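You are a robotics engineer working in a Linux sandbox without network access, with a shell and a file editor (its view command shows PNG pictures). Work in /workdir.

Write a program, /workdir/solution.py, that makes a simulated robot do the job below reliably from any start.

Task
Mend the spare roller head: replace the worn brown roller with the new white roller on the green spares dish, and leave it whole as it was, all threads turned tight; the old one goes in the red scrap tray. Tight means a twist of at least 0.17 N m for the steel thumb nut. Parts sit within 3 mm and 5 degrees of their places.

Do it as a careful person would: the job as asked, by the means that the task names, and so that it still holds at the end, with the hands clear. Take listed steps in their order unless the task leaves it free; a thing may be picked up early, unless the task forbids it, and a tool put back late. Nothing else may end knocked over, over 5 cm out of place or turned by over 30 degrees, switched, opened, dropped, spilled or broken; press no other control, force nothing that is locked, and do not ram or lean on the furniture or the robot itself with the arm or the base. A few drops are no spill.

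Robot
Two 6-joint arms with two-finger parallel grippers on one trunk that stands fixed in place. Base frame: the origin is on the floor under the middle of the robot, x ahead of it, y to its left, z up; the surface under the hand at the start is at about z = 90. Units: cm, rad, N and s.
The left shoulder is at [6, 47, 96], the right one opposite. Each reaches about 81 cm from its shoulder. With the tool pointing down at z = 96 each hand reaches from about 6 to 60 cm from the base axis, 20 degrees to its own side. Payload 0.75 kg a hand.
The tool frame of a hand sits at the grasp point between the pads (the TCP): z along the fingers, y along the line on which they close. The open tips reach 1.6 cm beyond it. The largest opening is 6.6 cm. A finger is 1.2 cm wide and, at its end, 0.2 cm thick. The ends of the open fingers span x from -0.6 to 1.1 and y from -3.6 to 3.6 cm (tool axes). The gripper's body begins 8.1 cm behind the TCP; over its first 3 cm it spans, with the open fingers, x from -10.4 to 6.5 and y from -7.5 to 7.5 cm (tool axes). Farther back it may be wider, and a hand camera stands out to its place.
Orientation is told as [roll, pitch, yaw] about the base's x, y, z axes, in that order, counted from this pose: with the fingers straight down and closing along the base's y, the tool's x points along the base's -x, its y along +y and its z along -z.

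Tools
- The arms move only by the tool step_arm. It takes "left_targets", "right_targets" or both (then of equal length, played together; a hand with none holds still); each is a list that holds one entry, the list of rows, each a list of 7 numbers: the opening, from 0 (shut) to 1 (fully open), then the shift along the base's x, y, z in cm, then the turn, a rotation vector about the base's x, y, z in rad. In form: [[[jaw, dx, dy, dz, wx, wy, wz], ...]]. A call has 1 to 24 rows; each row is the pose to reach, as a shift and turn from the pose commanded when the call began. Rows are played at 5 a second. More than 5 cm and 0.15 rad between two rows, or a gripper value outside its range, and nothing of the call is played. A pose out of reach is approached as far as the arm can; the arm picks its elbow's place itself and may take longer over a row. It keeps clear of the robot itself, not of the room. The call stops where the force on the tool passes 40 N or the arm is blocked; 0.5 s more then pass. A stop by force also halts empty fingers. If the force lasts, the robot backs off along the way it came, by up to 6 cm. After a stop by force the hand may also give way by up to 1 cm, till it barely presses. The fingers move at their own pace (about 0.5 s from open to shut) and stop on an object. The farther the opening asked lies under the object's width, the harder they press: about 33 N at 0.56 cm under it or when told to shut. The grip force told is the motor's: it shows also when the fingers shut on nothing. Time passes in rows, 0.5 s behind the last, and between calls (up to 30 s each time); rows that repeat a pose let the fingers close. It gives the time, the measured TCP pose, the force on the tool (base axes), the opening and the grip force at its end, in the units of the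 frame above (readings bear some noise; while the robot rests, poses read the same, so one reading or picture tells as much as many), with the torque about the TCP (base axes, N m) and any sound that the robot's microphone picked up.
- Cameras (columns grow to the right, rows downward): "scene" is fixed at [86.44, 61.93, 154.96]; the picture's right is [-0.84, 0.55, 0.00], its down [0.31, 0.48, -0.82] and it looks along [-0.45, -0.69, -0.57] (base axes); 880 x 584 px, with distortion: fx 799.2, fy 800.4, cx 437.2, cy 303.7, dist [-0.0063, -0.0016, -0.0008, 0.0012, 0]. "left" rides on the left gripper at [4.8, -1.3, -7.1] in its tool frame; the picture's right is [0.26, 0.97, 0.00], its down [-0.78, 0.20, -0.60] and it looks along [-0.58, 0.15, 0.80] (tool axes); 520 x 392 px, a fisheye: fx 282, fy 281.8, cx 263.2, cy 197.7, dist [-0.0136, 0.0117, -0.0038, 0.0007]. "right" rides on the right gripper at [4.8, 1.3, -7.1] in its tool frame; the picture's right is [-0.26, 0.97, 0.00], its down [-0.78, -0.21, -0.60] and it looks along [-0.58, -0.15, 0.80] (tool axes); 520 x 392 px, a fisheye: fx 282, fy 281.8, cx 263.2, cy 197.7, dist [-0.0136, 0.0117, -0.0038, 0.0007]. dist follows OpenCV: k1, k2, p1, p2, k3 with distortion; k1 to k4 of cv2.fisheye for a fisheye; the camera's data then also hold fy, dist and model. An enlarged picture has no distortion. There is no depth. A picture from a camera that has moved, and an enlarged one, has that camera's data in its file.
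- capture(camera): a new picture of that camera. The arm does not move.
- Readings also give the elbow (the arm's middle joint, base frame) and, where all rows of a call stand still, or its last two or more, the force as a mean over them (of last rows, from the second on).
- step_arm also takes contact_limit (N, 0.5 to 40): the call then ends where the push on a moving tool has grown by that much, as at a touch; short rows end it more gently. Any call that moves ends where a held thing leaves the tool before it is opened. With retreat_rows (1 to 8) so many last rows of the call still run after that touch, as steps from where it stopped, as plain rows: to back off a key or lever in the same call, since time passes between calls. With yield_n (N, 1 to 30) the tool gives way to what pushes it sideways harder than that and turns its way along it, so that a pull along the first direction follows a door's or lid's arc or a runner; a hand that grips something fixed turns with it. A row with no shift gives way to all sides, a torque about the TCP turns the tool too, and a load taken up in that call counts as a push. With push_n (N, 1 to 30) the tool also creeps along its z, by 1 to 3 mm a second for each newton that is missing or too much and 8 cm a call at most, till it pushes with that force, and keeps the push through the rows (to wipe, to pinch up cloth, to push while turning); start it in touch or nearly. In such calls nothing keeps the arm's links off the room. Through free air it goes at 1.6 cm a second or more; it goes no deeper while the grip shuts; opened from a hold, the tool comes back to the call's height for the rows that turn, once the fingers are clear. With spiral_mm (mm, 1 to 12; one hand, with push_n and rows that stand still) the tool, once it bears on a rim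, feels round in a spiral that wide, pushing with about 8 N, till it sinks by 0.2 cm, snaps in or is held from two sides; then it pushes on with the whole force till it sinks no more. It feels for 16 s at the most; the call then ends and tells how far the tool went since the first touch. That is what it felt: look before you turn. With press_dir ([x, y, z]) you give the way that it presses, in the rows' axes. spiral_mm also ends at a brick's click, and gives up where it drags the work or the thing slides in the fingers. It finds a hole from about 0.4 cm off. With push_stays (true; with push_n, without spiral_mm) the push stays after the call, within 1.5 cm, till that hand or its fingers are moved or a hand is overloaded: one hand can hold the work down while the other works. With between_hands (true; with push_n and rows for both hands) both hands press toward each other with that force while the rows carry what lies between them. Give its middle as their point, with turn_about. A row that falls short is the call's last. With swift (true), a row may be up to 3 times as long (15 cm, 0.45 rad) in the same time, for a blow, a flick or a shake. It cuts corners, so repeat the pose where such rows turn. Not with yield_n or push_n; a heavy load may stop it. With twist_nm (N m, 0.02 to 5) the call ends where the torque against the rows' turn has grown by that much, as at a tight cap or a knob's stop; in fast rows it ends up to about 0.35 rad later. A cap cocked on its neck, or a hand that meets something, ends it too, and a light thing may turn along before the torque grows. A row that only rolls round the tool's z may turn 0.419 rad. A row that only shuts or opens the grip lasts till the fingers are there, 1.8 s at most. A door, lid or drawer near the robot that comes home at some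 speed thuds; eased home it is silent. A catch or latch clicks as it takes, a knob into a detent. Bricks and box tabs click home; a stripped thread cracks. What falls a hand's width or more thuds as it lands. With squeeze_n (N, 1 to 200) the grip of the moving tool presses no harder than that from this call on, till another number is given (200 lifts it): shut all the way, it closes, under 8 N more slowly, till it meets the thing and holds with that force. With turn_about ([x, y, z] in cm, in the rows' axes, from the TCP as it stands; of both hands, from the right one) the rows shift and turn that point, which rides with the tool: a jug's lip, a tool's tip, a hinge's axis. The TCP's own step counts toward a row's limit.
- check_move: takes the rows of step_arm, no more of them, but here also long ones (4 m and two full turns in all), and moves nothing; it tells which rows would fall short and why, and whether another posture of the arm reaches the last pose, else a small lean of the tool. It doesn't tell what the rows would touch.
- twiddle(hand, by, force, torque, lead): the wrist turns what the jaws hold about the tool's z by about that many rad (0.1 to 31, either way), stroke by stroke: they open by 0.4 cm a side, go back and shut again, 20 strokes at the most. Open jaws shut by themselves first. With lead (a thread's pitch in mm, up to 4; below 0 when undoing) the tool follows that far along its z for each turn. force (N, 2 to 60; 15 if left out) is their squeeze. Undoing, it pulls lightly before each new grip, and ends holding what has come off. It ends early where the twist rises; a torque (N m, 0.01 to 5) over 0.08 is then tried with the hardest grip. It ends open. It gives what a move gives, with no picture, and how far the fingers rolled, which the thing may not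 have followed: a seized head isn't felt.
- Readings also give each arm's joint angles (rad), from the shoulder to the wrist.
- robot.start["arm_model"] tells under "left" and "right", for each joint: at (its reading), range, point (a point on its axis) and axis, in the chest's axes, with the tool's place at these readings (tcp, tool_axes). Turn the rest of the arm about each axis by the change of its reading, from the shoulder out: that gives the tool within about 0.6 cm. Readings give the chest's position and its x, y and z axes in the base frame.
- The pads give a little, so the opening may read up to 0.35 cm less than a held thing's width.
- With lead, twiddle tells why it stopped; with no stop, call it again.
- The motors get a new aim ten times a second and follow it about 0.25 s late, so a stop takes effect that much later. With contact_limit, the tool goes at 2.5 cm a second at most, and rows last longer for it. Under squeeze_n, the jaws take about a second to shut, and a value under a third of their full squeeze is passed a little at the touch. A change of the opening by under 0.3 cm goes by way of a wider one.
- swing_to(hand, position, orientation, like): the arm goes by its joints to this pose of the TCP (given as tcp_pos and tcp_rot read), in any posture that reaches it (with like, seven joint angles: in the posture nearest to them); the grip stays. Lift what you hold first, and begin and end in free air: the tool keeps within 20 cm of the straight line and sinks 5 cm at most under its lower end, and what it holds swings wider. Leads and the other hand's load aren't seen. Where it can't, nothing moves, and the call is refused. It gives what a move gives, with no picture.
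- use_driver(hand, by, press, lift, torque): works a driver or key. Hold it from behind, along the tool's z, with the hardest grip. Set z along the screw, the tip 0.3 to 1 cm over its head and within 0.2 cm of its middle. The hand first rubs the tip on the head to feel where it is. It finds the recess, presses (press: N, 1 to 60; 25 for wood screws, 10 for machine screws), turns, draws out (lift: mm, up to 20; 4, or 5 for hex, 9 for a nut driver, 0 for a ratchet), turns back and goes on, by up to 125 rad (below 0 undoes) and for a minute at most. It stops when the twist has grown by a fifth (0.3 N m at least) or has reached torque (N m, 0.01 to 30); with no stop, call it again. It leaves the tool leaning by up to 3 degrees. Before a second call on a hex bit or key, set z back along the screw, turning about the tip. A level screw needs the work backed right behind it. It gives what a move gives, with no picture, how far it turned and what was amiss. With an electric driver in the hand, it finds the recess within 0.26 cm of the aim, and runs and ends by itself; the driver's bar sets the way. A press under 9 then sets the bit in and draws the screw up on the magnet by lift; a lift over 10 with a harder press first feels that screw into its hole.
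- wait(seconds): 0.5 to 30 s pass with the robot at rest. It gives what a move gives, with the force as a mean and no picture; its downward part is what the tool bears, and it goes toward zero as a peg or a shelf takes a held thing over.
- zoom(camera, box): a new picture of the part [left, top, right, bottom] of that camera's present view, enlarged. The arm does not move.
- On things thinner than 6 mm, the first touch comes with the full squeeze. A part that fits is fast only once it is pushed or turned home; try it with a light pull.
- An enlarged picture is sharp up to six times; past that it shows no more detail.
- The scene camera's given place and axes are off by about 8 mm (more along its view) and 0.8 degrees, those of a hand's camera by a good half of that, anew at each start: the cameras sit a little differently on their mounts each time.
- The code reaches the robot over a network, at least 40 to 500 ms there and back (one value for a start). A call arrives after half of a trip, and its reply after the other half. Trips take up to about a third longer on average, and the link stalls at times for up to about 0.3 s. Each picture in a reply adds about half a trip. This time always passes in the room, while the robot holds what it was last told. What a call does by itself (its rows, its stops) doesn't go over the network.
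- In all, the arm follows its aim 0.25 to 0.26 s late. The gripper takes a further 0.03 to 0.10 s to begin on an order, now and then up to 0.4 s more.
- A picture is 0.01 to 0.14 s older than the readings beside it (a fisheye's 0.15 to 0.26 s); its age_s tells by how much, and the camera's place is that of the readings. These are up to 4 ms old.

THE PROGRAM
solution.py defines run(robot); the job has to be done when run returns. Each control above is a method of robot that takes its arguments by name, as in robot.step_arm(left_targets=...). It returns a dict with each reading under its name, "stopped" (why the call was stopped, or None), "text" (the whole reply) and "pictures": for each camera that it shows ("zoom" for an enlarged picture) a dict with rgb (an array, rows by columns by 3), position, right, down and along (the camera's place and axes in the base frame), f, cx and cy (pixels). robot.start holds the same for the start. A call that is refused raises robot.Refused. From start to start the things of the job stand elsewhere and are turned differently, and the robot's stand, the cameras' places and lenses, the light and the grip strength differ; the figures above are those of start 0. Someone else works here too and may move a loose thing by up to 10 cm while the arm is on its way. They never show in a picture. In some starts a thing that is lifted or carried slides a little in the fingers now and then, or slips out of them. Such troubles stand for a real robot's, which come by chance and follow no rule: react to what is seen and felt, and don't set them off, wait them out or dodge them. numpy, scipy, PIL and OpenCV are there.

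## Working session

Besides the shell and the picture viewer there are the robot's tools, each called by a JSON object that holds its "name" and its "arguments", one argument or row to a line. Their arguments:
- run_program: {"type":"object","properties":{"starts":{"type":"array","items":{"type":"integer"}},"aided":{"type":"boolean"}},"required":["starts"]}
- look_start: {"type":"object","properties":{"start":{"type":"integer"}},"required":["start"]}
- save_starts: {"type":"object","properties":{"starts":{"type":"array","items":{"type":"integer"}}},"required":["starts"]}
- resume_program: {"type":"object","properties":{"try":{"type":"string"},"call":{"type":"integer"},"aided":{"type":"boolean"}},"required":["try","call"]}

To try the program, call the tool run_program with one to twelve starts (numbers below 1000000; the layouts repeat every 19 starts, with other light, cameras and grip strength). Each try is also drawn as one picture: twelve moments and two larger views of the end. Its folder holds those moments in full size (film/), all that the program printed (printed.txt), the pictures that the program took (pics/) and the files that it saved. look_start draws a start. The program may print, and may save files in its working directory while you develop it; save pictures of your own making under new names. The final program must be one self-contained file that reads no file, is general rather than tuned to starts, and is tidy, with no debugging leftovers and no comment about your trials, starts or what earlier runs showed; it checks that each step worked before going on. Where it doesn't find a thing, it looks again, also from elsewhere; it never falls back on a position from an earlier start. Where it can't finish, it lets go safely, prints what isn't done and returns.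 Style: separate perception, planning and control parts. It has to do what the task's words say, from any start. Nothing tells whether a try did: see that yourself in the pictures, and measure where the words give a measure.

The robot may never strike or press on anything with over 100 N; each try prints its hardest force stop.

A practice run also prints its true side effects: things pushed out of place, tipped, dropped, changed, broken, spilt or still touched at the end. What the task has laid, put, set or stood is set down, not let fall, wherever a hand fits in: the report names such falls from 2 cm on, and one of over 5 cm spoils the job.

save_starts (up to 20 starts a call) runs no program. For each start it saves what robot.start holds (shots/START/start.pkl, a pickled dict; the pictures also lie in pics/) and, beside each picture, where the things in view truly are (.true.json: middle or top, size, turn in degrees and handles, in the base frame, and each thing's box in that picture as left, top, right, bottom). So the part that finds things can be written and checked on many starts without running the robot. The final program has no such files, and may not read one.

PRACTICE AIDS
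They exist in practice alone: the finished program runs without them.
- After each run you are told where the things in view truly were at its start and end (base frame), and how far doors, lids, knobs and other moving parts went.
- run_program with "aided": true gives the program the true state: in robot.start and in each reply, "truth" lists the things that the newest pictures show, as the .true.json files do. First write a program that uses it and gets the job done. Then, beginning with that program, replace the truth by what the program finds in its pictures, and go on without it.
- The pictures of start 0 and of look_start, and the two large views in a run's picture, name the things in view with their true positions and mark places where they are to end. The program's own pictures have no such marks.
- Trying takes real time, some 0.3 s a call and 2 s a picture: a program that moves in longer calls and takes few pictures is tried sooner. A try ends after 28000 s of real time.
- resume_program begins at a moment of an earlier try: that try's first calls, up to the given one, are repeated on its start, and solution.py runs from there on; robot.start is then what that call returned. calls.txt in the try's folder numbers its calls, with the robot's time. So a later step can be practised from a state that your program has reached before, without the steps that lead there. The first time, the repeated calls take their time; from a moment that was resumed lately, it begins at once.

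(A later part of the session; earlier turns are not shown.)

```bash
cd /workdir/dev; cat m38_eye.py m35_find.py
```

```text
# ======================================================================================
# Perception: what is known of the scene, and how a hand's camera keeps it up to date
# ======================================================================================


class Scene:
    """Poses are in the base frame, as the calibrated arms know it."""

    def __init__(self):
        self.head, self.head_lost, self.head_touched = None, True, False
        self.tray = None
        self.bare = np.zeros(CELLS.shape[:2], bool)
        self.nuts = [Nut(0, STUD_Y), Nut(0, -STUD_Y)]
        self.cover, self.plate = Cover(0, 0), Plate(0, 0)
        self.rollers = [Roller(*pin) for pin in PINS]
        self.worn, self.new = None, Roller(0, 0, seated=False)
        self.new.name, self.new.lost = "new roller", True
        self.parts = [*self.nuts, self.cover, self.plate, *self.rollers, self.new]

    def place_of(self, part):
        return raised(self.head @ part.seat, part.rise) if part.seated else part.place

    def head_solids(self, without=None):
        return head_shape() + [solid for part in self.parts if part.seated and part is not without
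                               for solid in part.shape(*(part.seat[:3, 3] + UP * part.rise))]

    def lying_about(self, without=None):
        return [part for part in self.parts
                if not part.seated and not part.lost and part.place is not None and part is not without]

    def bodies(self, without=None):
        """All that stands on the bench, as (solids, pose)."""
        bodies = [(part.shape(), part.place) for part in self.lying_about(without)]
        if self.tray is not None:
            bodies.append((tray_walls(), self.tray))
        return bodies + [(self.head_solids(without), self.head)]

    def site(self):
        return BENCH_MIDDLE if self.head is None else self.head[:3, 3]

    def obstacles(self, without=None):
        return self.bodies(without) + [side_wall(self.site())]

    def bench(self):
        """The cells of the bench as far as it has been seen, and a little beyond."""
        return surrounded_by(largest_patch(share_near(self.bare, 1.0) > 0.95), 3.0)

    def stands(self, part):
        """Tell whether a part is seated or upright on the bench."""
        return part.seated or (tilt_of(part.place) < 0.08 and part.place[2, 3] < BENCH_Z + 1.2)

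    def in_tray(self, part):
        if part not in self.lying_about() or self.tray is None:
            return False
        return (np.abs(apply(inverse(self.tray), part.middle(part.place))) < (3.2, 4.2, 2.5)).all()


class Eye:
    """A hand's camera. It takes pictures from where the arm is."""

    def __init__(self, arm, scene):
        self.arm, self.scene = arm, scene

    def hand_in_front(self, margin=0.1):
        arm = self.arm
        load = [(arm.load.shape(), arm.mount @ arm.hold, margin)] if arm.load else []
        return [(finger_shape(arm.opening), arm.mount, margin), *load]

    def all_in_front(self, without=None):
        """What may hide things, as (solids, pose in the camera's frame, margin)."""
        back = inverse(self.arm.camera)
        bodies = [] if self.scene.head_lost else self.scene.bodies(without)
        return self.hand_in_front(0.15) + [(solids, back @ place, 0.1) for solids, place in bodies]

    def view(self, contrast=1.0):
        """A view of the bench; with a calibrated arm it also goes into the map of bare places."""
        arm, scene = self.arm, self.scene
        view = View(arm.capture(contrast), arm.camera, self.hand_in_front(0.2))
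        if arm.calibration.lessons:
            scene.bare = (scene.bare | view.bare) & ~(view.seen & view.vivid)
        return view

    def sight_fingers(self):
        arm = self.arm
        picture = arm.zoom(np.array([0, 0, 10.0]), 6.0)
        return fit_fingers(picture, inverse(picture.place) @ arm.reading)

    def spot_head(self):
        scene = self.scene
        place = find_head(self.view(), scene.head_solids())
        if place is not None:
            scene.head, scene.head_touched = upright(*place[:2, 3], BENCH_Z, yaw_of(place)), True
        return place is not None

    def sight_head(self):
        """Correct the arm's calibration by the head, or the head's pose if that may have changed."""
        arm, scene = self.arm, self.scene
        fit = fit_head(arm.capture(), scene.head_solids(), inverse(arm.camera) @ scene.head,
                       apply(inverse(scene.head), arm.tool[:3, 3]), self.hand_in_front())
        scene.head_lost = fit is None
        if fit is None:
            raise Setback("the roller head is not where it was")

        def follow():
            seen = arm.camera @ fit.place
            scene.head, scene.head_touched = upright(*seen[:2, 3], BENCH_Z, yaw_of(seen)), False

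        error = pose_error(arm.camera @ fit.place, scene.head)
        say('   head sup %.2f %d' % (fit.support, fit.count), error[:3], np.degrees(error[3:]), scene.head_touched)
        moved = scene.head_touched or (arm.calibration.lessons > 2 and np.linalg.norm(error * (1, 1, 0, 0, 0, 15)) > 0.8)
        if moved:
            follow()
        tool = inverse(fit.place) @ arm.mount
        carry, doubt = adjoint(inverse(tool)), fit.covariance + moved * np.diag([4.0, 4.0, 0, 0, 0, 0.02])
        arm.calibration.learn(arm.joints, arm.reading, scene.head @ tool, carry @ doubt @ carry.T)
        if moved:
            follow()
        return fit.place

    def sight_seat(self, part):
        """Tell whether a part is on its pins or stud, and note how far above its seat."""
        scene, head = self.scene, self.sight_head()
        seat, others = head @ part.seat, self.hand_in_front() + [(scene.head_solids(part), head, 0.0)]
        picture = self.arm.zoom(part.middle(seat), part.radius + 2.0, part.contrast)
        fit = fit_on_seat(picture, part, seat, others)
        say('   seat', part.name, 'sup %.2f' % fit.support, fit.count, as_vector(inverse(seat) @ fit.place), colour_of(picture, part, fit.place, others))
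        if fit.support < 0.4 or not part.may_be(colour_of(picture, part, fit.place, others)):
            return False
        part.seated, part.lost, part.rise = True, False, max((inverse(seat) @ fit.place)[2, 3], 0.0)
        return True

    def sight_worn_roller(self):
        """Tell whether just one of the head's rollers is brown, and note which."""
        scene, head = self.scene, self.sight_head()
        picture = self.arm.zoom(apply(head, UP * PLATE_SEAT), 5.0)
        brown = [roller for roller in scene.rollers if is_brown(colour_of(
            picture, roller, head @ roller.seat, self.hand_in_front() + [(scene.head_solids(roller), head, 0.0)]))]
        if len(brown) == 1:
            scene.worn = brown[0]
            scene.worn.name, scene.worn.may_be, scene.new.seat = "worn roller", is_brown, scene.worn.seat
        return len(brown) == 1

    def examine(self, part, place, doubt):
        """How well a part matches an enlarged picture of a place, from 0 to 1, and its pose there."""
        arm, scene, others = self.arm, self.scene, self.all_in_front(part)
        picture = arm.zoom(part.middle(inverse(arm.camera) @ place), part.radius + 1.5 + doubt, part.contrast)
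        fit = fit_part(View(picture, arm.camera, others), part, place, doubt)
        seen = part.aligned(arm.camera @ fit.place, pose(rotation=turn((0, -0.3, 0))) if part.lost else place)
        say('   part', part.name, 'sup %.2f' % fit.support, fit.count, 'tilt %.2f' % tilt_of(seen), part.middle(seen), pose_error(seen, place), colour_of(picture, part, fit.place, others))
        middle = part.middle(seen)
        possible = (fit.count > 50 * part.radius + 20 and room(middle, scene.bodies(part)) > 0.2
                    and scene.bench()[cell_of(middle)] and part.may_be(colour_of(picture, part, fit.place, others)))
        return fit.support * possible, levelled(seen) if tilt_of(seen) < 0.08 else seen

    def sight_part(self, part, least=0.45):
        """Tell whether a part is about where it is thought to be, and note exactly where."""
        support, seen = self.examine(part, part.place, 1.2)
        part.lost = support < least
        if part.lost:
            part.misses.append(part.middle(part.place))
        else:
            part.place = seen
        return not part.lost

    def suspects(self, part, view, on_head):
        """Where a part may be in a view, as (pose, how far off that may be, what else speaks for it)."""
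        scene, view.others = self.scene, self.all_in_front(part)
        bodies, around = scene.bodies(part), share_near(scene.bare, part.radius + 4).clip(max=0.5)
        if isinstance(part, Cover):
            yield from ((place, 3.0, 0.2) for place in tinted_places(view, scene.bench()))
        else:
            yield from ((place, 0.8, 0.2 * around[cell_of(part.middle(place))])
                        for place in likely_places(view, part, scene.bench()) if room(part.middle(place), bodies) > 0)
        if on_head:
            yield from ((place, 0.8, 0.05)
                        for place in likely_perches(view, part, scene.head) if room(part.middle(place), bodies) > 0)

    def spot_part(self, part, view, on_head=False):
        """What looks like a part in a view, as (score, pose)."""
        finds = []
        for place, doubt, credit in self.suspects(part, view, on_head):
            support, seen = self.examine(part, place, doubt)
            if support > 0.45:
                finds.append((support + credit, seen))
            if support + credit > 0.78:
                break
        return finds

    def sight_tray(self):
        """Tell whether the tray is seen, and note where."""
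        tray = find_tray(self.view())
        if tray is not None:
            self.scene.tray = tray
        return tray is not None

    def vivid_share(self, point, radius):
        """How much of what is seen around a point has a strong colour, as the tray and the dish have."""
        view = self.view()
        near = view.seen & (distance_to(point) < radius)
        say('   vivid', near.sum(), view.vivid[near].sum())
        return view.vivid[near].sum() / max(near.sum(), 1)

    def sight_load(self):
        """Tell whether the load is seen in the fingers, and note how it sits there."""
        arm, part = self.arm, self.arm.load
        picture = arm.zoom(part.middle(arm.mount @ arm.hold), part.radius + 1.5, part.contrast)
        fit = fit_load(picture, part, arm.hold, arm.mount, [(finger_shape(arm.opening), arm.mount, 0.08)])
        say('   load', part.name, 'sup %.2f' % fit.support, fit.count, as_vector(inverse(arm.mount @ arm.hold) @ fit.place), arm.opening)
        if fit.support > 0.3:
            arm.hold = inverse(arm.mount) @ fit.place
        return fit.support > 0.3


def best_fit(fits):
    return max(fits, key=lambda fit: fit.support, default=Fit(np.eye(4), 0.0, 0, np.eye(6)))


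def fit_fingers(picture, guess):
    """The tool's pose in its camera's frame, from the outline of the open fingers."""
    shape = finger_shape(FULL_OPENING)
    guesses = [raised(guess, depth) for depth in np.arange(-2.4, 2.5, 0.4)]
    spread = (0.7, 0.7, 1.0, 0.007, 0.007, 0.007)
    return best_fit(fit_edges([picture], shape, place, guess, spread, reach=0.03, spacing=0.08)
                    for place in search_edges(picture, shape, guesses, 1.2, keep=5, spacing=0.15))


def fit_head(picture, solids, guess, pivot, others):
    """The head's pose near a guess; an error of the arm's reading turns the view about `pivot`."""
    spread = (2, 2, 2, 0.1, 0.1, 0.1)
    fit = fit_edges([picture], solids, guess, guess, spread, others)
    if fit.support < 0.45:
        turns = np.stack(np.meshgrid(*[(-0.06, 0, 0.06)] * 3), -1).reshape(-1, 3)
        guesses = [guess @ pose(pivot, turn(vector)) @ pose(-pivot) for vector in turns]
        fit = best_fit([fit] + [fit_edges([picture], solids, place, guess, spread, others, reach=0.04)
                                for place in search_edges(picture, solids, guesses, 1.8, others, keep=4)])
    return fit if fit.support > 0.35 and fit.merit > 55 else None


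def fit_resting(picture, shape, guess, up, others):
    """The pose of a body that rests on a level surface; `up` is the vertical in the camera's frame."""
    axis = guess[:3, :3].T @ up
    vertical, level = np.outer(axis, axis), np.eye(3) - np.outer(axis, axis)
    spread = block_diag(level + 0.25 ** 2 * vertical, 0.01 ** 2 * level + 0.25 ** 2 * vertical)
    return fit_edges([picture], shape, guess, guess, spread, others, spacing=0.08)


def fit_leaning(picture, shape, guess, others):
    """The pose of a body that may lean in any way, at any height."""
    return fit_edges([picture], shape, guess, guess, (1, 1, 1, 0.15, 0.15, 0.15), others, spacing=0.08)


def fit_on_seat(picture, part, seat, others):
    """The pose of a part somewhere on its pins or stud."""
    guesses = [seat @ pose(UP * rise) for rise in np.arange(0, part.entry_z - part.seat_z + 0.1, 0.25)]
    spread = (0.05, 0.05, 0.15, 0.004, 0.004, 0.004)
    return best_fit(fit_edges([picture], part.shape(), guess, guess, spread, others, reach=0.012, spacing=0.08)
                    for guess in guesses)


def fit_load(picture, part, hold, mount, others):
    """The pose of a part between the fingers, where it may have slid or swivelled from the pose `hold`."""
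    shape, guess = part.shape(), mount @ hold
    spread = (0.3, 0.3, 0.2, 0.03, 0.03, 0.05)
    fit = fit_edges([picture], shape, guess, guess, spread, others, reach=0.04, spacing=0.08)
    if fit.support < 0.55:
        guesses = [mount @ pose(PAD + UP * slide, turn((0, swivel, 0))) @ pose(-PAD) @ hold
                   for swivel in np.arange(-0.36, 0.4, 0.09) for slide in (-0.3, 0, 0.3, 0.6)]
        other = best_fit(fit_edges([picture], shape, place, place, spread, others, spacing=0.08)
                         for place in search_edges(picture, shape, guesses, 0.7, others, keep=5, spacing=0.1))
        fit = other if other.support > fit.support + 0.08 else fit
    return fit


def colour_of(picture, part, place, others):
    """The median colour of what shows of a part, or None if it is hidden."""
    points = visible_edges(part.shape(), place, others, 0.1)[0]
    pixels = picture.project(apply(place, 0.75 * points + 0.25 * UP * part.height / 2))
    pixels = pixels[picture.contains(pixels)]
    return np.median(picture.sample(picture.rgb, pixels[None])[0], axis=0) if len(pixels) > 20 else None
```

```bash
cd /workdir/dev; cat m40_plan.py; cat t9.py
```

```text
# ======================================================================================
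# Planning: from where to look, which hand takes a part and how, and where it is put
# ======================================================================================

SAFE_Z, CARRY_HEIGHT = BENCH_Z + 13.2, 2.0
EASY_ELBOW, NUT_ELBOW, LEAST_ELBOW = 0.62, 0.42, 0.35
MOST_LEAN = 0.8


def bearing(arm, point):
    """The direction from an arm's shoulder to a point."""
    x, y = (point - arm.kinematics.shoulder)[:2]
    return np.arctan2(y, x)


def outward(arm, point):
    return turn(UP * bearing(arm, point))[:, 0]


def roll_of(arm, tool):
    """How far the wrist is rolled at a pose of the tool."""
    return wrap(np.arctan2(-tool[0, 1], tool[1, 1]) - bearing(arm, tool[:3, 3]))


def lean_for(arm, points, elbow=EASY_ELBOW, beyond=0.0):
    """How far the fingers must point outward, to be `beyond` short of some points with the elbow so bent."""
    length, reach = arm.kinematics.hand_length + beyond, arm.kinematics.span * np.cos(elbow / 2)
    offset = points - arm.shoulder
    distance = np.linalg.norm(offset, axis=-1)
    share = (distance ** 2 + length ** 2 - reach ** 2) / (2 * length * distance)
    return np.maximum(np.arcsin(offset[..., 2] / distance) + np.arcsin(share.clip(-1, 1)), 0)


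def leaning(arm, tool, lean):
    """A pose of the tool tipped about its origin, the fingers away from the shoulder."""
    return shifted(tool, np.r_[0, 0, 0, lean * np.cross(outward(arm, tool[:3, 3]), UP)])


def lean_lacking(arm, tool, elbow):
    needed = lean_for(arm, tool[:3, 3], elbow)
    wrist = apply(tool, -UP * arm.kinematics.hand_length)
    if np.linalg.norm(wrist - arm.shoulder) < arm.kinematics.span * np.cos(elbow / 2):
        return 0.0
    return max(needed - np.arctan2(tool[:3, 2] @ outward(arm, tool[:3, 3]), -tool[2, 2]), 0.0)


def within_reach(arm, tool, elbow=NUT_ELBOW):
    return leaning(arm, tool, lean_lacking(arm, tool, elbow))


def overhead(arm, tool):
    """The pose above a pose at which the hand and its load clear all things."""
    return within_reach(arm, raised(tool, max(SAFE_Z - tool[2, 3], 0)), 0.5)


def drawn_back(tool, height):
    """A pose of the tool drawn up, square to the line on which the fingers close."""
    return pose(height * unit(UP - tool[2, 1] * tool[:3, 1])) @ tool


def off_wall(tool, site):
    """A pose of the tool, moved towards the robot until the hand is clear of the side wall."""
    while room(apply(tool, hand_outline(FULL_OPENING)), [side_wall(site)]).min() < 3:
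        tool = pose((-1, 0, 0)) @ tool
    return tool


def high_route(arm, target):
    """Poses that lead a hand up, across above all things, and down to a target."""
    route = [overhead(arm, arm.tool)] if arm.tool[2, 3] < SAFE_Z - 0.5 else []
    if abs(roll_of(arm, target) - arm.joints[5]) > 2.8:
        route.append(overhead(arm, hand_pose(arm, (arm.tool + target)[:3, 3] / 2)))
    return route + ([overhead(arm, target)] if target[2, 3] < SAFE_Z - 0.3 else []) + [target]


def relief(scene):
    """For each cell, the height above which a hand and its load pass safely."""
    heights = BENCH_Z + np.where(share_near(scene.bare, 2.0) > 0.97, CARRY_HEIGHT, 4.3)
    for part in scene.lying_about():
        near = distance_to(part.middle(part.place)) < part.radius + 2.5
        heights[near] = np.maximum(heights[near], part.outline(part.place)[:, 2].max() + 1.8)
    heights[room(CELLS + UP, [(head_shape()[:1], scene.head)]) < 2.0] = BENCH_Z + 10.4
    return heights


def low_route(arm, scene, target):
    """Poses that lead a hand with its load straight to a target, no higher than the things on the way ask for."""
    outline, floor = np.concatenate([hand_outline(arm.opening), arm.load.outline(arm.hold)]), relief(scene)
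    steps = [arm.tool, *course(arm.tool, raised(target, (arm.tool - target)[2, 3]), 1.0)]
    rises = np.array([(floor[cell_of(points)] - points[:, 2]).max() for points in (apply(s, outline) for s in steps)])
    index = np.arange(len(steps))
    rises = (rises - 2.0 * np.maximum(abs(index - index[:, None]) - 1, 0)).max(1)
    corners = cv2.approxPolyDP(np.c_[index, rises].astype(np.float32), 0.3, False)[:, 0]
    say('   low route', corners.round(1).tolist())
    return [within_reach(arm, raised(steps[int(k)], rise), 0.5) for k, rise in corners] + [target]


def hand_pose(arm, point, lean=0.0, tool_point=(0, 0, 0), yaw=None):
    """The fingers down with `tool_point` at `point`; without a yaw, the wrist is not rolled."""
    yaw = bearing(arm, point) if yaw is None else yaw
    return leaning(arm, pose(point, turn(UP * yaw) @ TOOL_DOWN), lean) @ inverse(pose(tool_point))


def viewpoint(arm, point, distance, ahead=0.0, yaw=None):
    """A pose of the tool from which its camera sees a point, `distance` along the fingers and `ahead` of them."""
    lean = lean_for(arm, point - ahead * outward(arm, point), beyond=distance)
    return overhead(arm, hand_pose(arm, point, min(lean, MOST_LEAN), (-ahead, 0, distance), yaw))


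def lookout_points(head, middle):
    """Points of the bench to look at: first one, then a grid along the head's line, the nearest first."""
    grid = [np.array([head[0] + (6 if k % 2 else -5), head[1] + 11 * k, BENCH_Z]) for k in range(-6, 6)]
    grid = sorted((point for point in grid if -46 < point[1] < 58), key=lambda point: np.linalg.norm(point - middle))
    return [np.array([*middle[:2], BENCH_Z])] + grid


def can_look_at(arm, point):
    return lean_for(arm, point, beyond=22) < MOST_LEAN and np.linalg.norm((point - arm.shoulder)[:2]) > 24


def lookout(arm, point):
    return viewpoint(arm, point, 22, yaw=0.3 * bearing(arm, point))


def rest_pose(arm):
    return pose((26, 0.7 * arm.kinematics.shoulder[1], BENCH_Z + 25), TOOL_DOWN)


def backdrops(arm, view):
    """Poses at which the camera sees the fingers against bare bench."""
    score = share_near(view.bare, 7) - lean_for(arm, CELLS)
    return [viewpoint(arm, point, 13, ahead=7) for point in peaks(score, 0.2, 7, 4)]


def cheapest(options, quick_cost, slow_cost):
    """The least sum of two costs, and its option; the slow cost is worked out only while it can matter."""
    best = np.inf, None
    for cost, option in sorted(((quick_cost(option), option) for option in options), key=lambda item: item[0]):
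        if cost >= best[0]:
            break
        best = min(best, (cost + slow_cost(option), option), key=lambda item: item[0])
    return best


def strain(arm, tool, elbow):
    """A cost for a pose of the tool: a stretched arm, a leaning hand, a wrist rolled or bent far."""
    lean, roll = np.arccos(-tool[2, 2].clip(-1, 1)), abs(roll_of(arm, tool))
    inward = -tool[:3, 2] @ outward(arm, tool[:3, 3])
    excess = lean_lacking(arm, tool, elbow) + max(inward - 0.25, 0) + max(roll - 2.5, 0) + max(lean - 0.9, 0)
    return 30 * excess + lean + 0.15 * roll


def crowding(tool, opening, bodies):
    """A cost for a pose of the tool at which the hand comes close to the bench or to some bodies."""
    outline = hand_outline(opening)
    points, wanted = apply(tool, outline), np.minimum(0.9 - 0.25 * outline[:, 2], 1.4)
    space = np.minimum(room(points, bodies), points[:, 2] - BENCH_Z + 0.3)
    return 2 * max((wanted - space).max(), 0) + 20 * max(-space.min(), 0)


class Goal:
    """A place that a part is to reach, a cost for it, and how far above it the hand must still be steady."""

    def __init__(self, place, cost=0.0, rise=1.0):
        self.place, self.cost, self.rise = place, cost, rise


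def elbow_for(part):
    return NUT_ELBOW if isinstance(part, Nut) else EASY_ELBOW


def opening_for(width):
    return min(width + 1.8, FULL_OPENING)


def seat_goals(scene, part):
    """The part on its seat: turned as it was, or else as its symmetry allows."""
    step = part.turn_period or np.pi / 12
    return [Goal(scene.head @ part.seat @ upright(0, 0, 0, yaw), 2.0 * bool(part.turn_period and yaw),
                 part.entry_z + 0.3 - part.seat_z) for yaw in np.arange(0, 2 * np.pi - 0.01, step)]


def rest_goals(arm, part, point, tilts=(0,)):
    """The part put down at a point, as upright as may be; if it lies, then with its top towards the arm."""
    goals = []
    for tilt in {*tilts, *np.negative(tilts)}:
        for stance in turned(part.stance(tilt), 2 * np.pi, np.pi / 12):
            away = max(stance[:3, 2] @ outward(arm, point), 0)
            goals.append(Goal(pose(point) @ stance, 3 * abs(tilt) + away))
    return goals


def plan_release(arm, bodies, part, hold, opening, goals):
    """The cost of the best goal for a part that is held so, and that goal."""
    back = inverse(hold)
    return cheapest(goals, lambda goal: goal.cost + strain(arm, raised(goal.place @ back, goal.rise), elbow_for(part)),
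                    lambda goal: crowding(goal.place @ back, opening, bodies))


def grip_of(part, place):
    return part.top_grip if tilt_of(place) < 0.7 else part.side_grip


def grasp_poses(part, place):
    """Poses of the tool, the fingers more or less down, that close across a part's axis."""
    axis, tilt = place[:3, 2], tilt_of(place)
    frame, yaws = turn(UP * np.arctan2(axis[1], axis[0])) @ turn((0, tilt, 0)), np.arange(24) * np.pi / 12
    if isinstance(part, Cover):
        frame, yaws = place[:3, :3], (-np.pi / 2, np.pi / 2)
    leans = np.arange(0, MOST_LEAN, 0.04) if tilt < 0.05 else np.arange(-np.pi, np.pi, np.pi / 32)
    rotations = [frame @ turn(UP * yaw) @ turn((0, -lean, 0)) @ TOOL_DOWN for yaw in yaws for lean in leans]
    point = apply(place, UP * grip_of(part, place)[0])
    return [pose(point, rotation) @ pose(-PAD) for rotation in rotations if -rotation[2, 2] > np.cos(MOST_LEAN)]


def plan_grasp(arm, scene, part, goals):
    """The pose in the tool's frame at which to hold a part, so that it can be taken and brought to a goal."""
    place, bodies = scene.place_of(part), scene.obstacles(part)
    opening = opening_for(grip_of(part, place)[1])
    rise = part.entry_z + 0.5 - part.seat_z if part.seated else 1.0

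    def cost_here(tool):
        askew = np.arccos(np.clip(-tool[:3, 2] @ place[:3, 2], -1, 1)) if tilt_of(place) > 0.05 else 0
        return strain(arm, raised(tool, rise), elbow_for(part)) + 4 * askew + 3 * abs(tool[2, 1])

    def cost_further(tool):
        there = plan_release(arm, bodies, part, inverse(tool) @ place, opening, goals)[0] if goals else 0
        return crowding(tool, opening, bodies) + there

    cost, tool = cheapest(grasp_poses(part, place), cost_here, cost_further)
    say('   grasp', part.name, arm.side, tool is not None and 'cost %.2f roll %.2f lean %.2f crowd %.2f strain %.2f' % (cost, roll_of(arm, tool), np.arccos(-tool[2, 2].clip(-1, 1)), crowding(tool, opening, bodies), strain(arm, tool, LEAST_ELBOW)))
    if tool is None or crowding(tool, opening, bodies) > 8 or strain(arm, tool, LEAST_ELBOW) > 4:
        part.lost = True
        part.misses.append(part.middle(place))
        raise Setback(f"the hand cannot get at the {part.name}")
    return inverse(tool) @ place


def spot_costs(scene, part):
    """For each cell, a cost for putting a part down there: it wants bare bench and room on all sides."""
    covered = 1 - share_near(scene.bare, part.radius + 1.5)
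    space = room(CELLS + UP * 0.5, scene.bodies(part)) - part.radius
    cramped = np.maximum(3.5 - space, 0) ** 2 + 2 * (1 - share_near(scene.bare, part.radius + 6))
    return 20 * covered + cramped + 20 * ~scene.bench()


def best_spot(costs):
    say('   spot cost %.2f' % costs.min(), CELLS[np.unravel_index(costs.argmin(), costs.shape)])
    if costs.min() > 12:
        raise Setback("there is no free place on the bench")
    return CELLS[np.unravel_index(costs.argmin(), costs.shape)]


def parking_spot(arm, scene, part, near):
    stretch = lean_for(arm, CELLS + UP * 3, 0.9) + np.maximum(32 - distance_to(arm.shoulder), 0) / 20
    return best_spot(spot_costs(scene, part) + 0.06 * distance_to(near) + 6 * stretch)


def effort(arm, *points):
    """How hard it is for an arm to work at some points; one that has not worked yet counts a little more."""
    return max(lean_for(arm, point + UP * 2) for point in points) + 0.15 * (not arm.calibration.lessons)


def plan_carry(arms, scene, part, goal):
    """The arm that brings a part to a point; and, if it cannot well fetch it, the spot where the other leaves it."""
    start = part.middle(scene.place_of(part))
    direct = min(arms, key=lambda arm: effort(arm, start, goal))
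    first, second = (min(arms, key=lambda arm: effort(arm, point)) for point in (start, goal))
    if first is not second and effort(direct, start, goal) > 0.5:
        leans = np.maximum(lean_for(first, CELLS + UP * 3), lean_for(second, CELLS + UP * 3))
        costs = spot_costs(scene, part) + 10 * leans
        if costs.min() < 10 * effort(direct, start, goal):
            return second, best_spot(costs)
    return direct, None
exec(open('dbg.py').read())
import time
Part.__setstate__=lambda s,d:(s.__dict__.update(d),s.__dict__.update(rims=np.concatenate([p for so in s.shape() for p,_ in so.samples(UP,0.1)])))[0]
out=[]
for run in ('029_start4','027_start18','027_start14','029_start8','029_start11','029_start14','029_start18','027_start2','027_start10'):
    head=None; k=0
    for r in records(run,['likely_perches','tinted_places']):
        v=r['args'][0]
        if r['name']=='likely_perches' and not isinstance(r['args'][1],Cover): continue
        tr=[t for t in r['truth'][1] if 'cover' in t['name']]; hd=[t for t in r['truth'][1] if 'head' in t['name'].split()[-1]]
        if not tr or not hd: continue
        c=np.array(tr[0]['centre']); h=upright(*hd[0]['centre'][:2],90,np.radians(hd[0]['yaw']+90))
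        if np.linalg.norm((c-h[:3,3])[:2])>14 or not v.picture.contains(v.picture.project(apply(inverse(v.camera),c)),30): continue
        if any(np.abs(v.camera-o[2].camera).max()<1.0 for o in out if o[0]==run): continue
        k+=1
        if k<=7: out.append((run,r['n'],v,h,c,tr[0]['tilt']))
for o in out: print(o[0],o[1],o[4]-o[3][:3,3],o[5],o[2].camera[:3,3]-o[3][:3,3])
pickle.dump([(a,b,(v.picture.__dict__,v.camera,v.others),h,c,t) for a,b,v,h,c,t in out],open('/tmp/perch.pkl','wb'))
```

```bash
cd /workdir/dev; cat m30_fit.py m36_view.py
```

```text
# ======================================================================================
# Perception: pictures, and fitting a shape's edges to them
# ======================================================================================


class Picture:
    """One picture with its lens; `place` is the camera's pose as the robot reads it."""

    def __init__(self, data, contrast=1.0):
        self.rgb = np.ascontiguousarray(data["rgb"])
        self.height, self.width = self.rgb.shape[:2]
        self.focal = np.array([data["f"], data.get("fy", data["f"])], float)
        self.centre = np.array([data["cx"], data["cy"]], float) - 0.5
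        self.model, self.dist = data.get("model"), data.get("dist")
        axes = Rotation.from_matrix(np.c_[data["right"], data["down"], data["along"]]).as_matrix()
        self.place = pose(data["position"], axes)
        self.tones = contrast * cv2.GaussianBlur(np.sqrt(self.rgb.astype(np.float32) + 8), (0, 0), 0.7)

    def project(self, points):
        """Pixels of points that are given in the camera's frame."""
        xy, depth = points[..., :2], points[..., 2:]
        if self.model == "fisheye":
            radius = np.linalg.norm(xy, axis=-1, keepdims=True) + 1e-12
            angle = np.arctan2(radius, depth)
            flat = xy / radius * angle * np.polyval([*self.dist[::-1], 1], np.minimum(angle, 1.4) ** 2)
        else:
            flat = xy / np.maximum(depth, 1e-3)
            if self.model == "radial":
                k1, k2, p1, p2, k3 = self.dist
                u, v = flat[..., 0].clip(-2, 2), flat[..., 1].clip(-2, 2)
                r2 = u * u + v * v
                gain = 1 + r2 * (k1 + r2 * (k2 + r2 * k3))
                flat = np.stack([u * gain + 2 * p1 * u * v + p2 * (r2 + 2 * u * u),
                                 v * gain + p1 * (r2 + 2 * v * v) + 2 * p2 * u * v], -1)
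        return flat * self.focal + self.centre

    def rays(self, pixels):
        """Unit sight lines, in the camera's frame, through pixels."""
        flat = (np.asarray(pixels, float) - self.centre) / self.focal
        if self.model != "fisheye":
            return unit(np.concatenate([flat, np.ones_like(flat[..., :1])], -1))
        bent = np.linalg.norm(flat, axis=-1, keepdims=True)
        angle = bent
        for _ in range(4):
            angle = bent / np.polyval([*self.dist[::-1], 1], angle ** 2)
        return np.concatenate([unit(flat) * np.sin(angle), np.cos(angle)], -1)

    def contains(self, pixels, border=3):
        inside = (pixels >= border).all(-1) & (pixels < np.array([self.width, self.height]) - border).all(-1)
        if self.model == "fisheye":
            inside &= np.linalg.norm((pixels - self.centre) / self.focal, axis=-1) < 1.0
        return inside

    def sample(self, image, pixels):
        grid = pixels.astype(np.float32)
        return cv2.remap(image, grid[..., 0], grid[..., 1], cv2.INTER_LINEAR, borderMode=cv2.BORDER_REPLICATE)

    def edge_lines(self, place, points, tangents):
        """Pixels and unit normals of a body's edge points."""
        pixels = self.project(apply(place, points))
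        along = unit(self.project(apply(place, points + 0.01 * tangents)) - pixels)
        return pixels, along[:, ::-1] * (1, -1)

    def edge_profiles(self, pixels, normals, reach):
        """How much of an edge lies at each step along each normal, from 0 to 1, and exactly where."""
        steps = np.arange(-reach - 2, reach + 3)
        line = pixels[:, None] + steps[None, :, None] * normals[:, None]
        along = normals[:, None, ::-1] * (1, -1)
        strips = [self.sample(self.tones, line + k * along) for k in (-1.5, 0, 1.5)]
        mean = sum(strips) / 3
        across = np.linalg.norm(mean[:, 2:] - mean[:, :-2], axis=-1) / 2
        lengthwise = np.linalg.norm(strips[2] - strips[0], axis=-1)[:, 1:-1] / 3
        before, here, after = across[:, :-2], across[:, 1:-1], across[:, 2:]
        clean = np.maximum(here - 1.5 * lengthwise[:, 1:-1], 0)
        strength = clean ** 2 / (clean ** 2 + 0.2 ** 2) * ((here >= before) & (here > after))
        shift = (before - after) / np.minimum(2 * (before - 2 * here + after), -1e-6)
        return strength, steps[2:-2] + shift.clip(-0.5, 0.5)


class Fit:
    """A body's pose in the camera's frame; `support` is the share of its edges that was found."""

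    def __init__(self, place, support, count, covariance):
        self.place, self.support, self.count, self.covariance = place, support, count, covariance
        self.merit = (support - 0.25) * count


def fit_edges(pictures, solids, place, prior, spread, others=(), reach=0.02, spacing=0.2):
    """Refine a body's pose in the camera's frame from pictures that share that frame.

    `spread` is how far the pose may lie from `prior`, as six standard deviations in the body's
    frame or as a covariance; `reach` is the angle of view within which edges are first sought.
    """
    spread = np.asarray(spread, float)
    stiffness = np.diag(spread ** -2) if spread.ndim == 1 else np.linalg.inv(spread)
    finest = 0.8 / max(picture.focal[0] for picture in pictures)
    widths = list(np.geomspace(max(reach / 2, finest), finest, 5)) + [finest]
    for width in widths:
        points, tangents, groups = visible_edges(solids, place, others, spacing)
        targets = []
        for picture in pictures:
            pixels, normals = picture.edge_lines(place, points, tangents)
            seen = picture.contains(pixels)
            if seen.any():
                sigma = max(width * picture.focal[0], 0.8)
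                profile = picture.edge_profiles(pixels[seen], normals[seen], int(2.5 * sigma + 2))
                share = 1 / np.sqrt(np.bincount(groups[seen])[groups[seen]])
                targets.append((picture, points[seen], pixels[seen], normals[seen], sigma, share, *profile))
        support = count = 0
        for _ in range(3):
            matrix, gradient = stiffness.copy(), -stiffness @ as_vector(inverse(prior) @ place)
            support = count = 0
            for picture, seen, pixels, normals, sigma, share, strength, offsets in targets:
                now = picture.project(apply(place, seen))
                moved = [picture.project(apply(place @ nudge(1e-4 * axis), seen)) for axis in np.eye(6)]
                slope = np.stack([((m - now) * normals).sum(1) * 1e4 for m in moved], 1)
                misses = offsets - ((now - pixels) * normals).sum(1)[:, None]
                belief = strength * np.exp(-0.5 * (misses / sigma) ** 2)
                total = belief.sum(1)
                miss = (belief * misses).sum(1) / (total + 1e-9)
                weight = total / (total + 0.15) * share / sigma ** 2
                matrix += slope.T @ (slope * weight[:, None])
                gradient += slope.T @ (weight * miss)
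                support += (strength * np.exp(-0.5 * (misses / (1.5 * sigma)) ** 2)).max(1).sum()
                count += len(seen)
            place = place @ nudge(np.linalg.solve(matrix, gradient))
    return Fit(place, support / max(count, 1), count, np.linalg.inv(matrix))


def edge_maps(picture, blur):
    """For each of eight directions, how near every pixel is to an edge with that normal."""
    dx, dy = (cv2.Sobel(picture.tones, cv2.CV_32F, *order) / 8 for order in ((1, 0), (0, 1)))
    xx, xy, yy = (cv2.blur((a * b).sum(-1), (3, 3)) for a, b in ((dx, dx), (dx, dy), (dy, dy)))
    maps = []
    for angle in np.arange(8) * np.pi / 8:
        c, s = np.cos(angle), np.sin(angle)
        across, lengthwise = c * c * xx + 2 * c * s * xy + s * s * yy, s * s * xx - 2 * c * s * xy + c * c * yy
        clean = np.maximum(across - 4 * lengthwise, 0).astype(np.float32)
        maps.append(cv2.GaussianBlur(clean / (cv2.dilate(clean, np.ones((3, 3))) + 0.25 ** 2), (0, 0), blur))
    return maps


def search_edges(picture, solids, guesses, doubt, others=(), keep=6, spacing=0.35, blur=1.5, up=None, mask=1.0):
    """Slide each guessed pose over the picture, by up to `doubt` across the view; return the likeliest poses.

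    With `up`, the vertical in the camera's frame, the body keeps its height; else it swings about the camera.
    Edges count only where `mask` is 1.
    """
    pad = 160
    maps = [np.pad(m * mask, pad) for m in edge_maps(picture, blur)]
    found = []
    for place in guesses:
        points, tangents, _ = visible_edges(solids, place, others, spacing)
        pixels, normals = picture.edge_lines(place, points, tangents)
        seen = picture.contains(pixels)
        if seen.sum() < 8:
            continue
        middle = apply(place, points[seen].mean(0))
        span = min(int(picture.focal[0] * doubt / np.linalg.norm(middle)) + 1, pad)
        size = 2 * span + 1
        bins = np.round(np.arctan2(normals[seen, 1], normals[seen, 0]) * 8 / np.pi).astype(int) % 8
        score = np.zeros((size, size), np.float32)
        for (u, v), k in zip(np.round(pixels[seen]).astype(int) + pad - span, bins):
            score += maps[k][v:v + size, u:u + size]
        for _ in range(2):
            row, column = np.unravel_index(score.argmax(), score.shape)
            ray = picture.rays(picture.project(middle) + (column - span, row - span))
            if up is None:
                slide = pose(rotation=turn(np.cross(unit(middle), ray)))
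            else:
                slide = pose(ray * (middle @ up) / min(ray @ up, -0.05) - middle)
            found.append((score[row, column], seen.sum(), slide @ place))
            cv2.circle(score, (int(column), int(row)), 6, 0, -1)
    usual = 0.7 * max([count for _, count, _ in found], default=0)
    best, apart = [], 0.05 if up is None else 0.6
    for _, _, place in sorted(found, key=lambda item: -item[0] / max(item[1], usual)):
        if len(best) < keep and all(np.abs(place - other).max() > apart for other in best):
            best.append(place)
    return best


# ======================================================================================
# Perception: the bench as seen from above, and the search for things on it
# ======================================================================================

CELL = 0.4
CELLS = np.stack(np.meshgrid(np.arange(14, 72, CELL), np.arange(-56, 68, CELL), [BENCH_Z], indexing="ij"), -1)[:, :, 0]


def share_near(mask, radius):
    """For each cell, the share of the cells around it that the mask holds."""
    steps = np.arange(-int(radius / CELL), int(radius / CELL) + 1) * CELL
    kernel = (np.hypot(steps, steps[:, None]) <= radius).astype(np.float32)
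    return cv2.filter2D(mask.astype(np.float32), -1, kernel / kernel.sum(), borderType=cv2.BORDER_CONSTANT)


def cell_of(points):
    return tuple(((points - CELLS[0, 0])[..., :2] / CELL).round().astype(int).clip(0, np.array(CELLS.shape[:2]) - 1).T)


def distance_to(point):
    return np.linalg.norm(CELLS[..., :2] - np.asarray(point)[:2], axis=-1)


def peaks(score, least, apart, most):
    """The cells, best first and some way apart, where a score exceeds `least`."""
    found = []
    while len(found) < most and score.max() > least:
        found.append(CELLS[np.unravel_index(score.argmax(), score.shape)])
        score = np.where(distance_to(found[-1]) < apart, -np.inf, score)
    return found


def surrounded_by(mask, margin):
    """The cells within a margin of a mask's convex hull."""
    inside = np.zeros(mask.shape, np.uint8)
    if mask.any():
        cv2.fillConvexPoly(inside, cv2.convexHull(cv2.findNonZero(mask.astype(np.uint8))), 1)
    return share_near(inside, margin) > 0.001


def largest_patch(mask):
    labels = cv2.connectedComponents(mask.astype(np.uint8))[1]
    return mask & (labels == np.bincount(labels[mask], minlength=1).argmax())


def is_red(rgb):
    red, green, blue = np.moveaxis(rgb.astype(np.float32), -1, 0)
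    return (red > 1.5 * green) & (red > 1.5 * blue) & (red > 70)


class View:
    """A picture taken from the pose `camera`, laid out on the bench's cells; `others` may hide things in it."""

    def __init__(self, picture, camera, others):
        self.picture, self.camera, self.others = picture, camera, others
        points = apply(inverse(camera), CELLS)
        pixels = picture.project(points)
        near = picture.contains(pixels) & (np.linalg.norm(points, axis=-1) < 1.8 * (camera[2, 3] - BENCH_Z))
        self.seen = near.copy()
        self.seen[near] = self.in_sight(points[near])
        self.colours = picture.sample(cv2.GaussianBlur(picture.rgb, (0, 0), 0.8), pixels)
        self.vivid = self.colours.min(-1) < 0.55 * self.colours.max(-1)
        self.bare, self.tinted = (self.seen & cells for cells in self.bench_colours())

    def in_sight(self, points):
        """Which of some points in the camera's frame nothing known hides."""
        free = np.ones(len(points), bool)
        for solids, place, margin in self.others:
            back = inverse(place)
            free &= ~hidden(apply(back, points), back[:3, 3], solids, margin)
        return free

    def unexplained(self, level):
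        """A mask of the pixels that show neither a known body's edge nor what of it stands above a level."""
        picture, size = self.picture, (self.picture.width, self.picture.height)
        grid = np.stack(np.meshgrid(*(np.arange(1.5, side, 4) for side in size)), -1)
        rays = picture.rays(grid)
        fall = np.maximum(-rays @ self.camera[2, :3], 0.1)
        free = self.in_sight((rays * (self.camera[2, 3] - level) / fall[..., None]).reshape(-1, 3)).reshape(fall.shape)
        free &= picture.contains(grid, 0) & (fall > 0.55)
        mask = cv2.erode(cv2.resize(free.astype(np.float32), size), np.ones((5, 5)))
        for solids, place, _ in self.others:
            pixels = picture.project(apply(place, visible_edges(solids, place, (), 0.1)[0]))
            for column, row in pixels[picture.contains(pixels)].round():
                cv2.circle(mask, (int(column), int(row)), 2, 0, -1)
        return mask

    def bench_colours(self):
        """Smooth cells with the hue of the large pale surface or glare on it; and those a little darker and bluer."""
        tones = np.log(self.colours.astype(np.float32) + 8)
        smooth = cv2.morphologyEx(tones, cv2.MORPH_GRADIENT, np.ones((3, 3))).max(-1) < 0.15
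        pale = tones[self.seen & smooth & ~self.vivid & (self.colours.max(-1) > 120)]
        if len(pale) < 100:
            return False, False
        warmth = pale[:, 0] - pale[:, 2]
        change = tones - np.median(pale[warmth >= np.median(warmth)], axis=0)
        bare = ((np.ptp(change, axis=-1) < 0.1) & (change.min(-1) > -0.5)) | (change.min(-1) > -0.04)
        red, green, blue = np.moveaxis(change, -1, 0)
        return smooth & bare, smooth & (-0.5 < red) & (red < -0.02) & (blue > red + 0.09) & (green > red + 0.025)

    def spots(self, wanted, step):
        """One point for each square of the bench that holds some wanted cells in view."""
        points = CELLS[wanted & self.seen]
        _, square, counts = np.unique(points // step, axis=0, return_inverse=True, return_counts=True)
        return [points[square.ravel() == k].mean(0) for k in np.flatnonzero(counts > 8)]

    def scan(self, shape, stances, wanted, step, keep, **options):
        """The likeliest poses, in the base frame, of a body on the wanted cells."""
        back = inverse(self.camera)
        guesses = [back @ pose(spot) @ stance for spot in self.spots(wanted, step) for stance in stances]
        places = search_edges(self.picture, shape, guesses, 0.7 * step, self.others, keep, up=back[:3, 2], **options)
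        return [self.camera @ place for place in places]


def find_head(view, solids):
    """The pose, in the base frame, of the head: a dull block with bare bench around it."""
    fits = []
    bench = view.seen & surrounded_by(share_near(view.bare, 2.0) > 0.9, 2.4)
    for middle in peaks(share_near(bench & ~view.bare & ~view.vivid, 4), 0.5, 10, 2):
        stances = turned(np.eye(4), np.pi, np.pi / 16)
        for block in view.scan(solids[:2], stances, distance_to(middle) < 4.5, 5.0, 3, spacing=0.5, blur=2.5):
            guesses = [inverse(view.camera) @ block @ upright(0, 0, 0, yaw) for yaw in (0, np.pi)]
            fits += [fit_head(view.picture, solids, guess, UP * BLOCK_TOP, view.others) for guess in guesses]
    best = max(filter(None, fits), key=lambda fit: fit.merit, default=None)
    say('   find_head', best and round(best.merit))
    return view.camera @ best.place if best and best.merit > 130 else None


def find_tray(view):
    """The pose, in the base frame, of a red box of the tray's size."""
    red, shape, best = is_red(view.colours) & view.seen, tray_shape(), None
    for place in view.scan(shape, turned(np.eye(4), np.pi, np.pi / 16), share_near(red, 2.0) > 0.7, 4.0, 3, blur=2.0):
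        guess = inverse(view.camera) @ place
        fit = fit_edges([view.picture], shape, guess, guess, (1, 1, 0.3, 0.01, 0.01, 0.2), view.others, reach=0.03)
        say('   tray fit %.2f %d' % (fit.support, fit.count), (view.camera @ fit.place)[:3, 3])
        if fit.support > 0.45 and fit.count > 120 and (best is None or fit.support > best.support):
            best = fit
    if best is None:
        return None
    eye, seen = view.camera[:3, 3], view.camera @ best.place
    return upright(*(eye + (seen[:3, 3] - eye) * (eye[2] - BENCH_Z) / (eye[2] - seen[2, 3])), yaw_of(seen))


def spread_out(view, part, places, most):
    """The first few of some poses of a part that lie on different lines of sight."""
    eye, kept = view.camera[:3, 3], []
    for place in places:
        ray = unit(part.middle(place) - eye)
        if len(kept) < most and all(np.linalg.norm(np.cross(part.middle(other) - eye, ray)) > 1.2 for other in kept):
            kept.append(place)
    return kept


def likely_places(view, part, bench):
    """Poses, in the base frame, at which a part may rest on the bench."""
    back, shape, mask = inverse(view.camera), part.shape(), view.unexplained(BENCH_Z + part.height)
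    stances = [stance for tilt in part.tilts for stance in part.stances(tilt)]
    found = view.scan(shape, stances, bench, 5.0, 200, spacing=0.15, blur=0.9, mask=mask)
    rough = spread_out(view, part, [place for place in found if bench[cell_of(part.middle(place))]], 15)
    fits = [fit_resting(view.picture, shape, back @ place, back[:3, 2], view.others) for place in rough]
    fits = [fit for fit in fits if fit.support > 0.4 and part.may_be(colour_of(view.picture, part, fit.place, view.others))]
    return spread_out(view, part, [view.camera @ fit.place for fit in sorted(fits, key=lambda fit: -fit.merit)], 3)


def tinted_places(view, bench):
    """Rough poses, in the base frame, of the clear cover: oblong patches that tint the bench."""
    tinted, places = view.tinted & (share_near(bench, 3.5) > 0.999), []
    tinted[tinted] = view.in_sight(apply(inverse(view.camera), CELLS[tinted]))
    tinted &= share_near(tinted, 0.8) > 0.6
    for middle in peaks(share_near(tinted, 3.0), 0.2, 10, 2):
        points = CELLS[tinted & (distance_to(middle) < 10)]
        across = np.linalg.eigh(np.cov(points[:, :2].T))[1][:, 0]
        places.append(upright(*points.mean(0), np.arctan2(across[1], across[0])))
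    return places


def likely_perches(view, part, head):
    """Poses, in the base frame, at which a part may lie on the head or lean on it."""
    back = inverse(view.camera)
    guesses = [back @ pose(apply(head, UP * height)) @ attitude
               for height in np.arange(1.8, 9.5, 1.8) for attitude in part.attitudes()]
    places = search_edges(view.picture, part.shape(), guesses, 9.0, keep=200, spacing=2 * part.grain, blur=1.2,
                          mask=view.unexplained(BENCH_Z + 10))
    return spread_out(view, part, [view.camera @ place for place in places], 4)


def fit_part(view, part, place, doubt):
    """The fit of a part within about `doubt` of a place in the base frame: posed as there, or else in any way."""
    picture, shape, others, back = view.picture, part.shape(), view.others, inverse(view.camera)
    middle, up, level = part.middle(place), back[:3, 2], part.lowest(place)
    level = BENCH_Z if level < BENCH_Z + 0.7 else level

    def found(guesses, keep, **options):
        return search_edges(picture, shape, [back @ g for g in guesses], doubt, others, keep, part.grain, **options)

    def better(fit, other, lead):
        return other if other.support > fit.support + lead and other.count > 0.5 * fit.count else fit

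    fit = best_fit(fit_resting(picture, shape, guess, up, others) for guess in [back @ place, *found([place], 2, up=up)])
    say('      fit same %.2f %d' % (fit.support, fit.count))
    if fit.support < 0.7:
        spot = pose((*middle[:2], level))
        guesses = [guess for tilt in part.tilts for guess in found([spot @ s for s in part.stances(tilt)], 3, up=up)]
        other = best_fit(fit_resting(picture, shape, guess, up, others) for guess in guesses)
        say('      fit resting %.2f %d tilt %.2f' % (other.support, other.count, tilt_of(view.camera @ other.place)))
        fit = better(fit, other, 0.03)
    if fit.support < (0.62 if level == BENCH_Z and tilt_of(place) < 0.08 and not part.lost else 0.72):
        leaning = [pose(middle) @ attitude for attitude in part.attitudes()]
        guesses = found([raised(guess, max(BENCH_Z - part.lowest(guess), 0)) for guess in leaning], 6)
        other = best_fit(fit_leaning(picture, shape, guess, others) for guess in [fit.place, *guesses])
        say('      fit leaning %.2f %d tilt %.2f z %.2f' % (other.support, other.count, tilt_of(view.camera @ other.place), part.lowest(view.camera @ other.place)))
        if part.lowest(view.camera @ other.place) > BENCH_Z - 0.8:
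            fit = better(fit, other, 0.08)
    return fit
```

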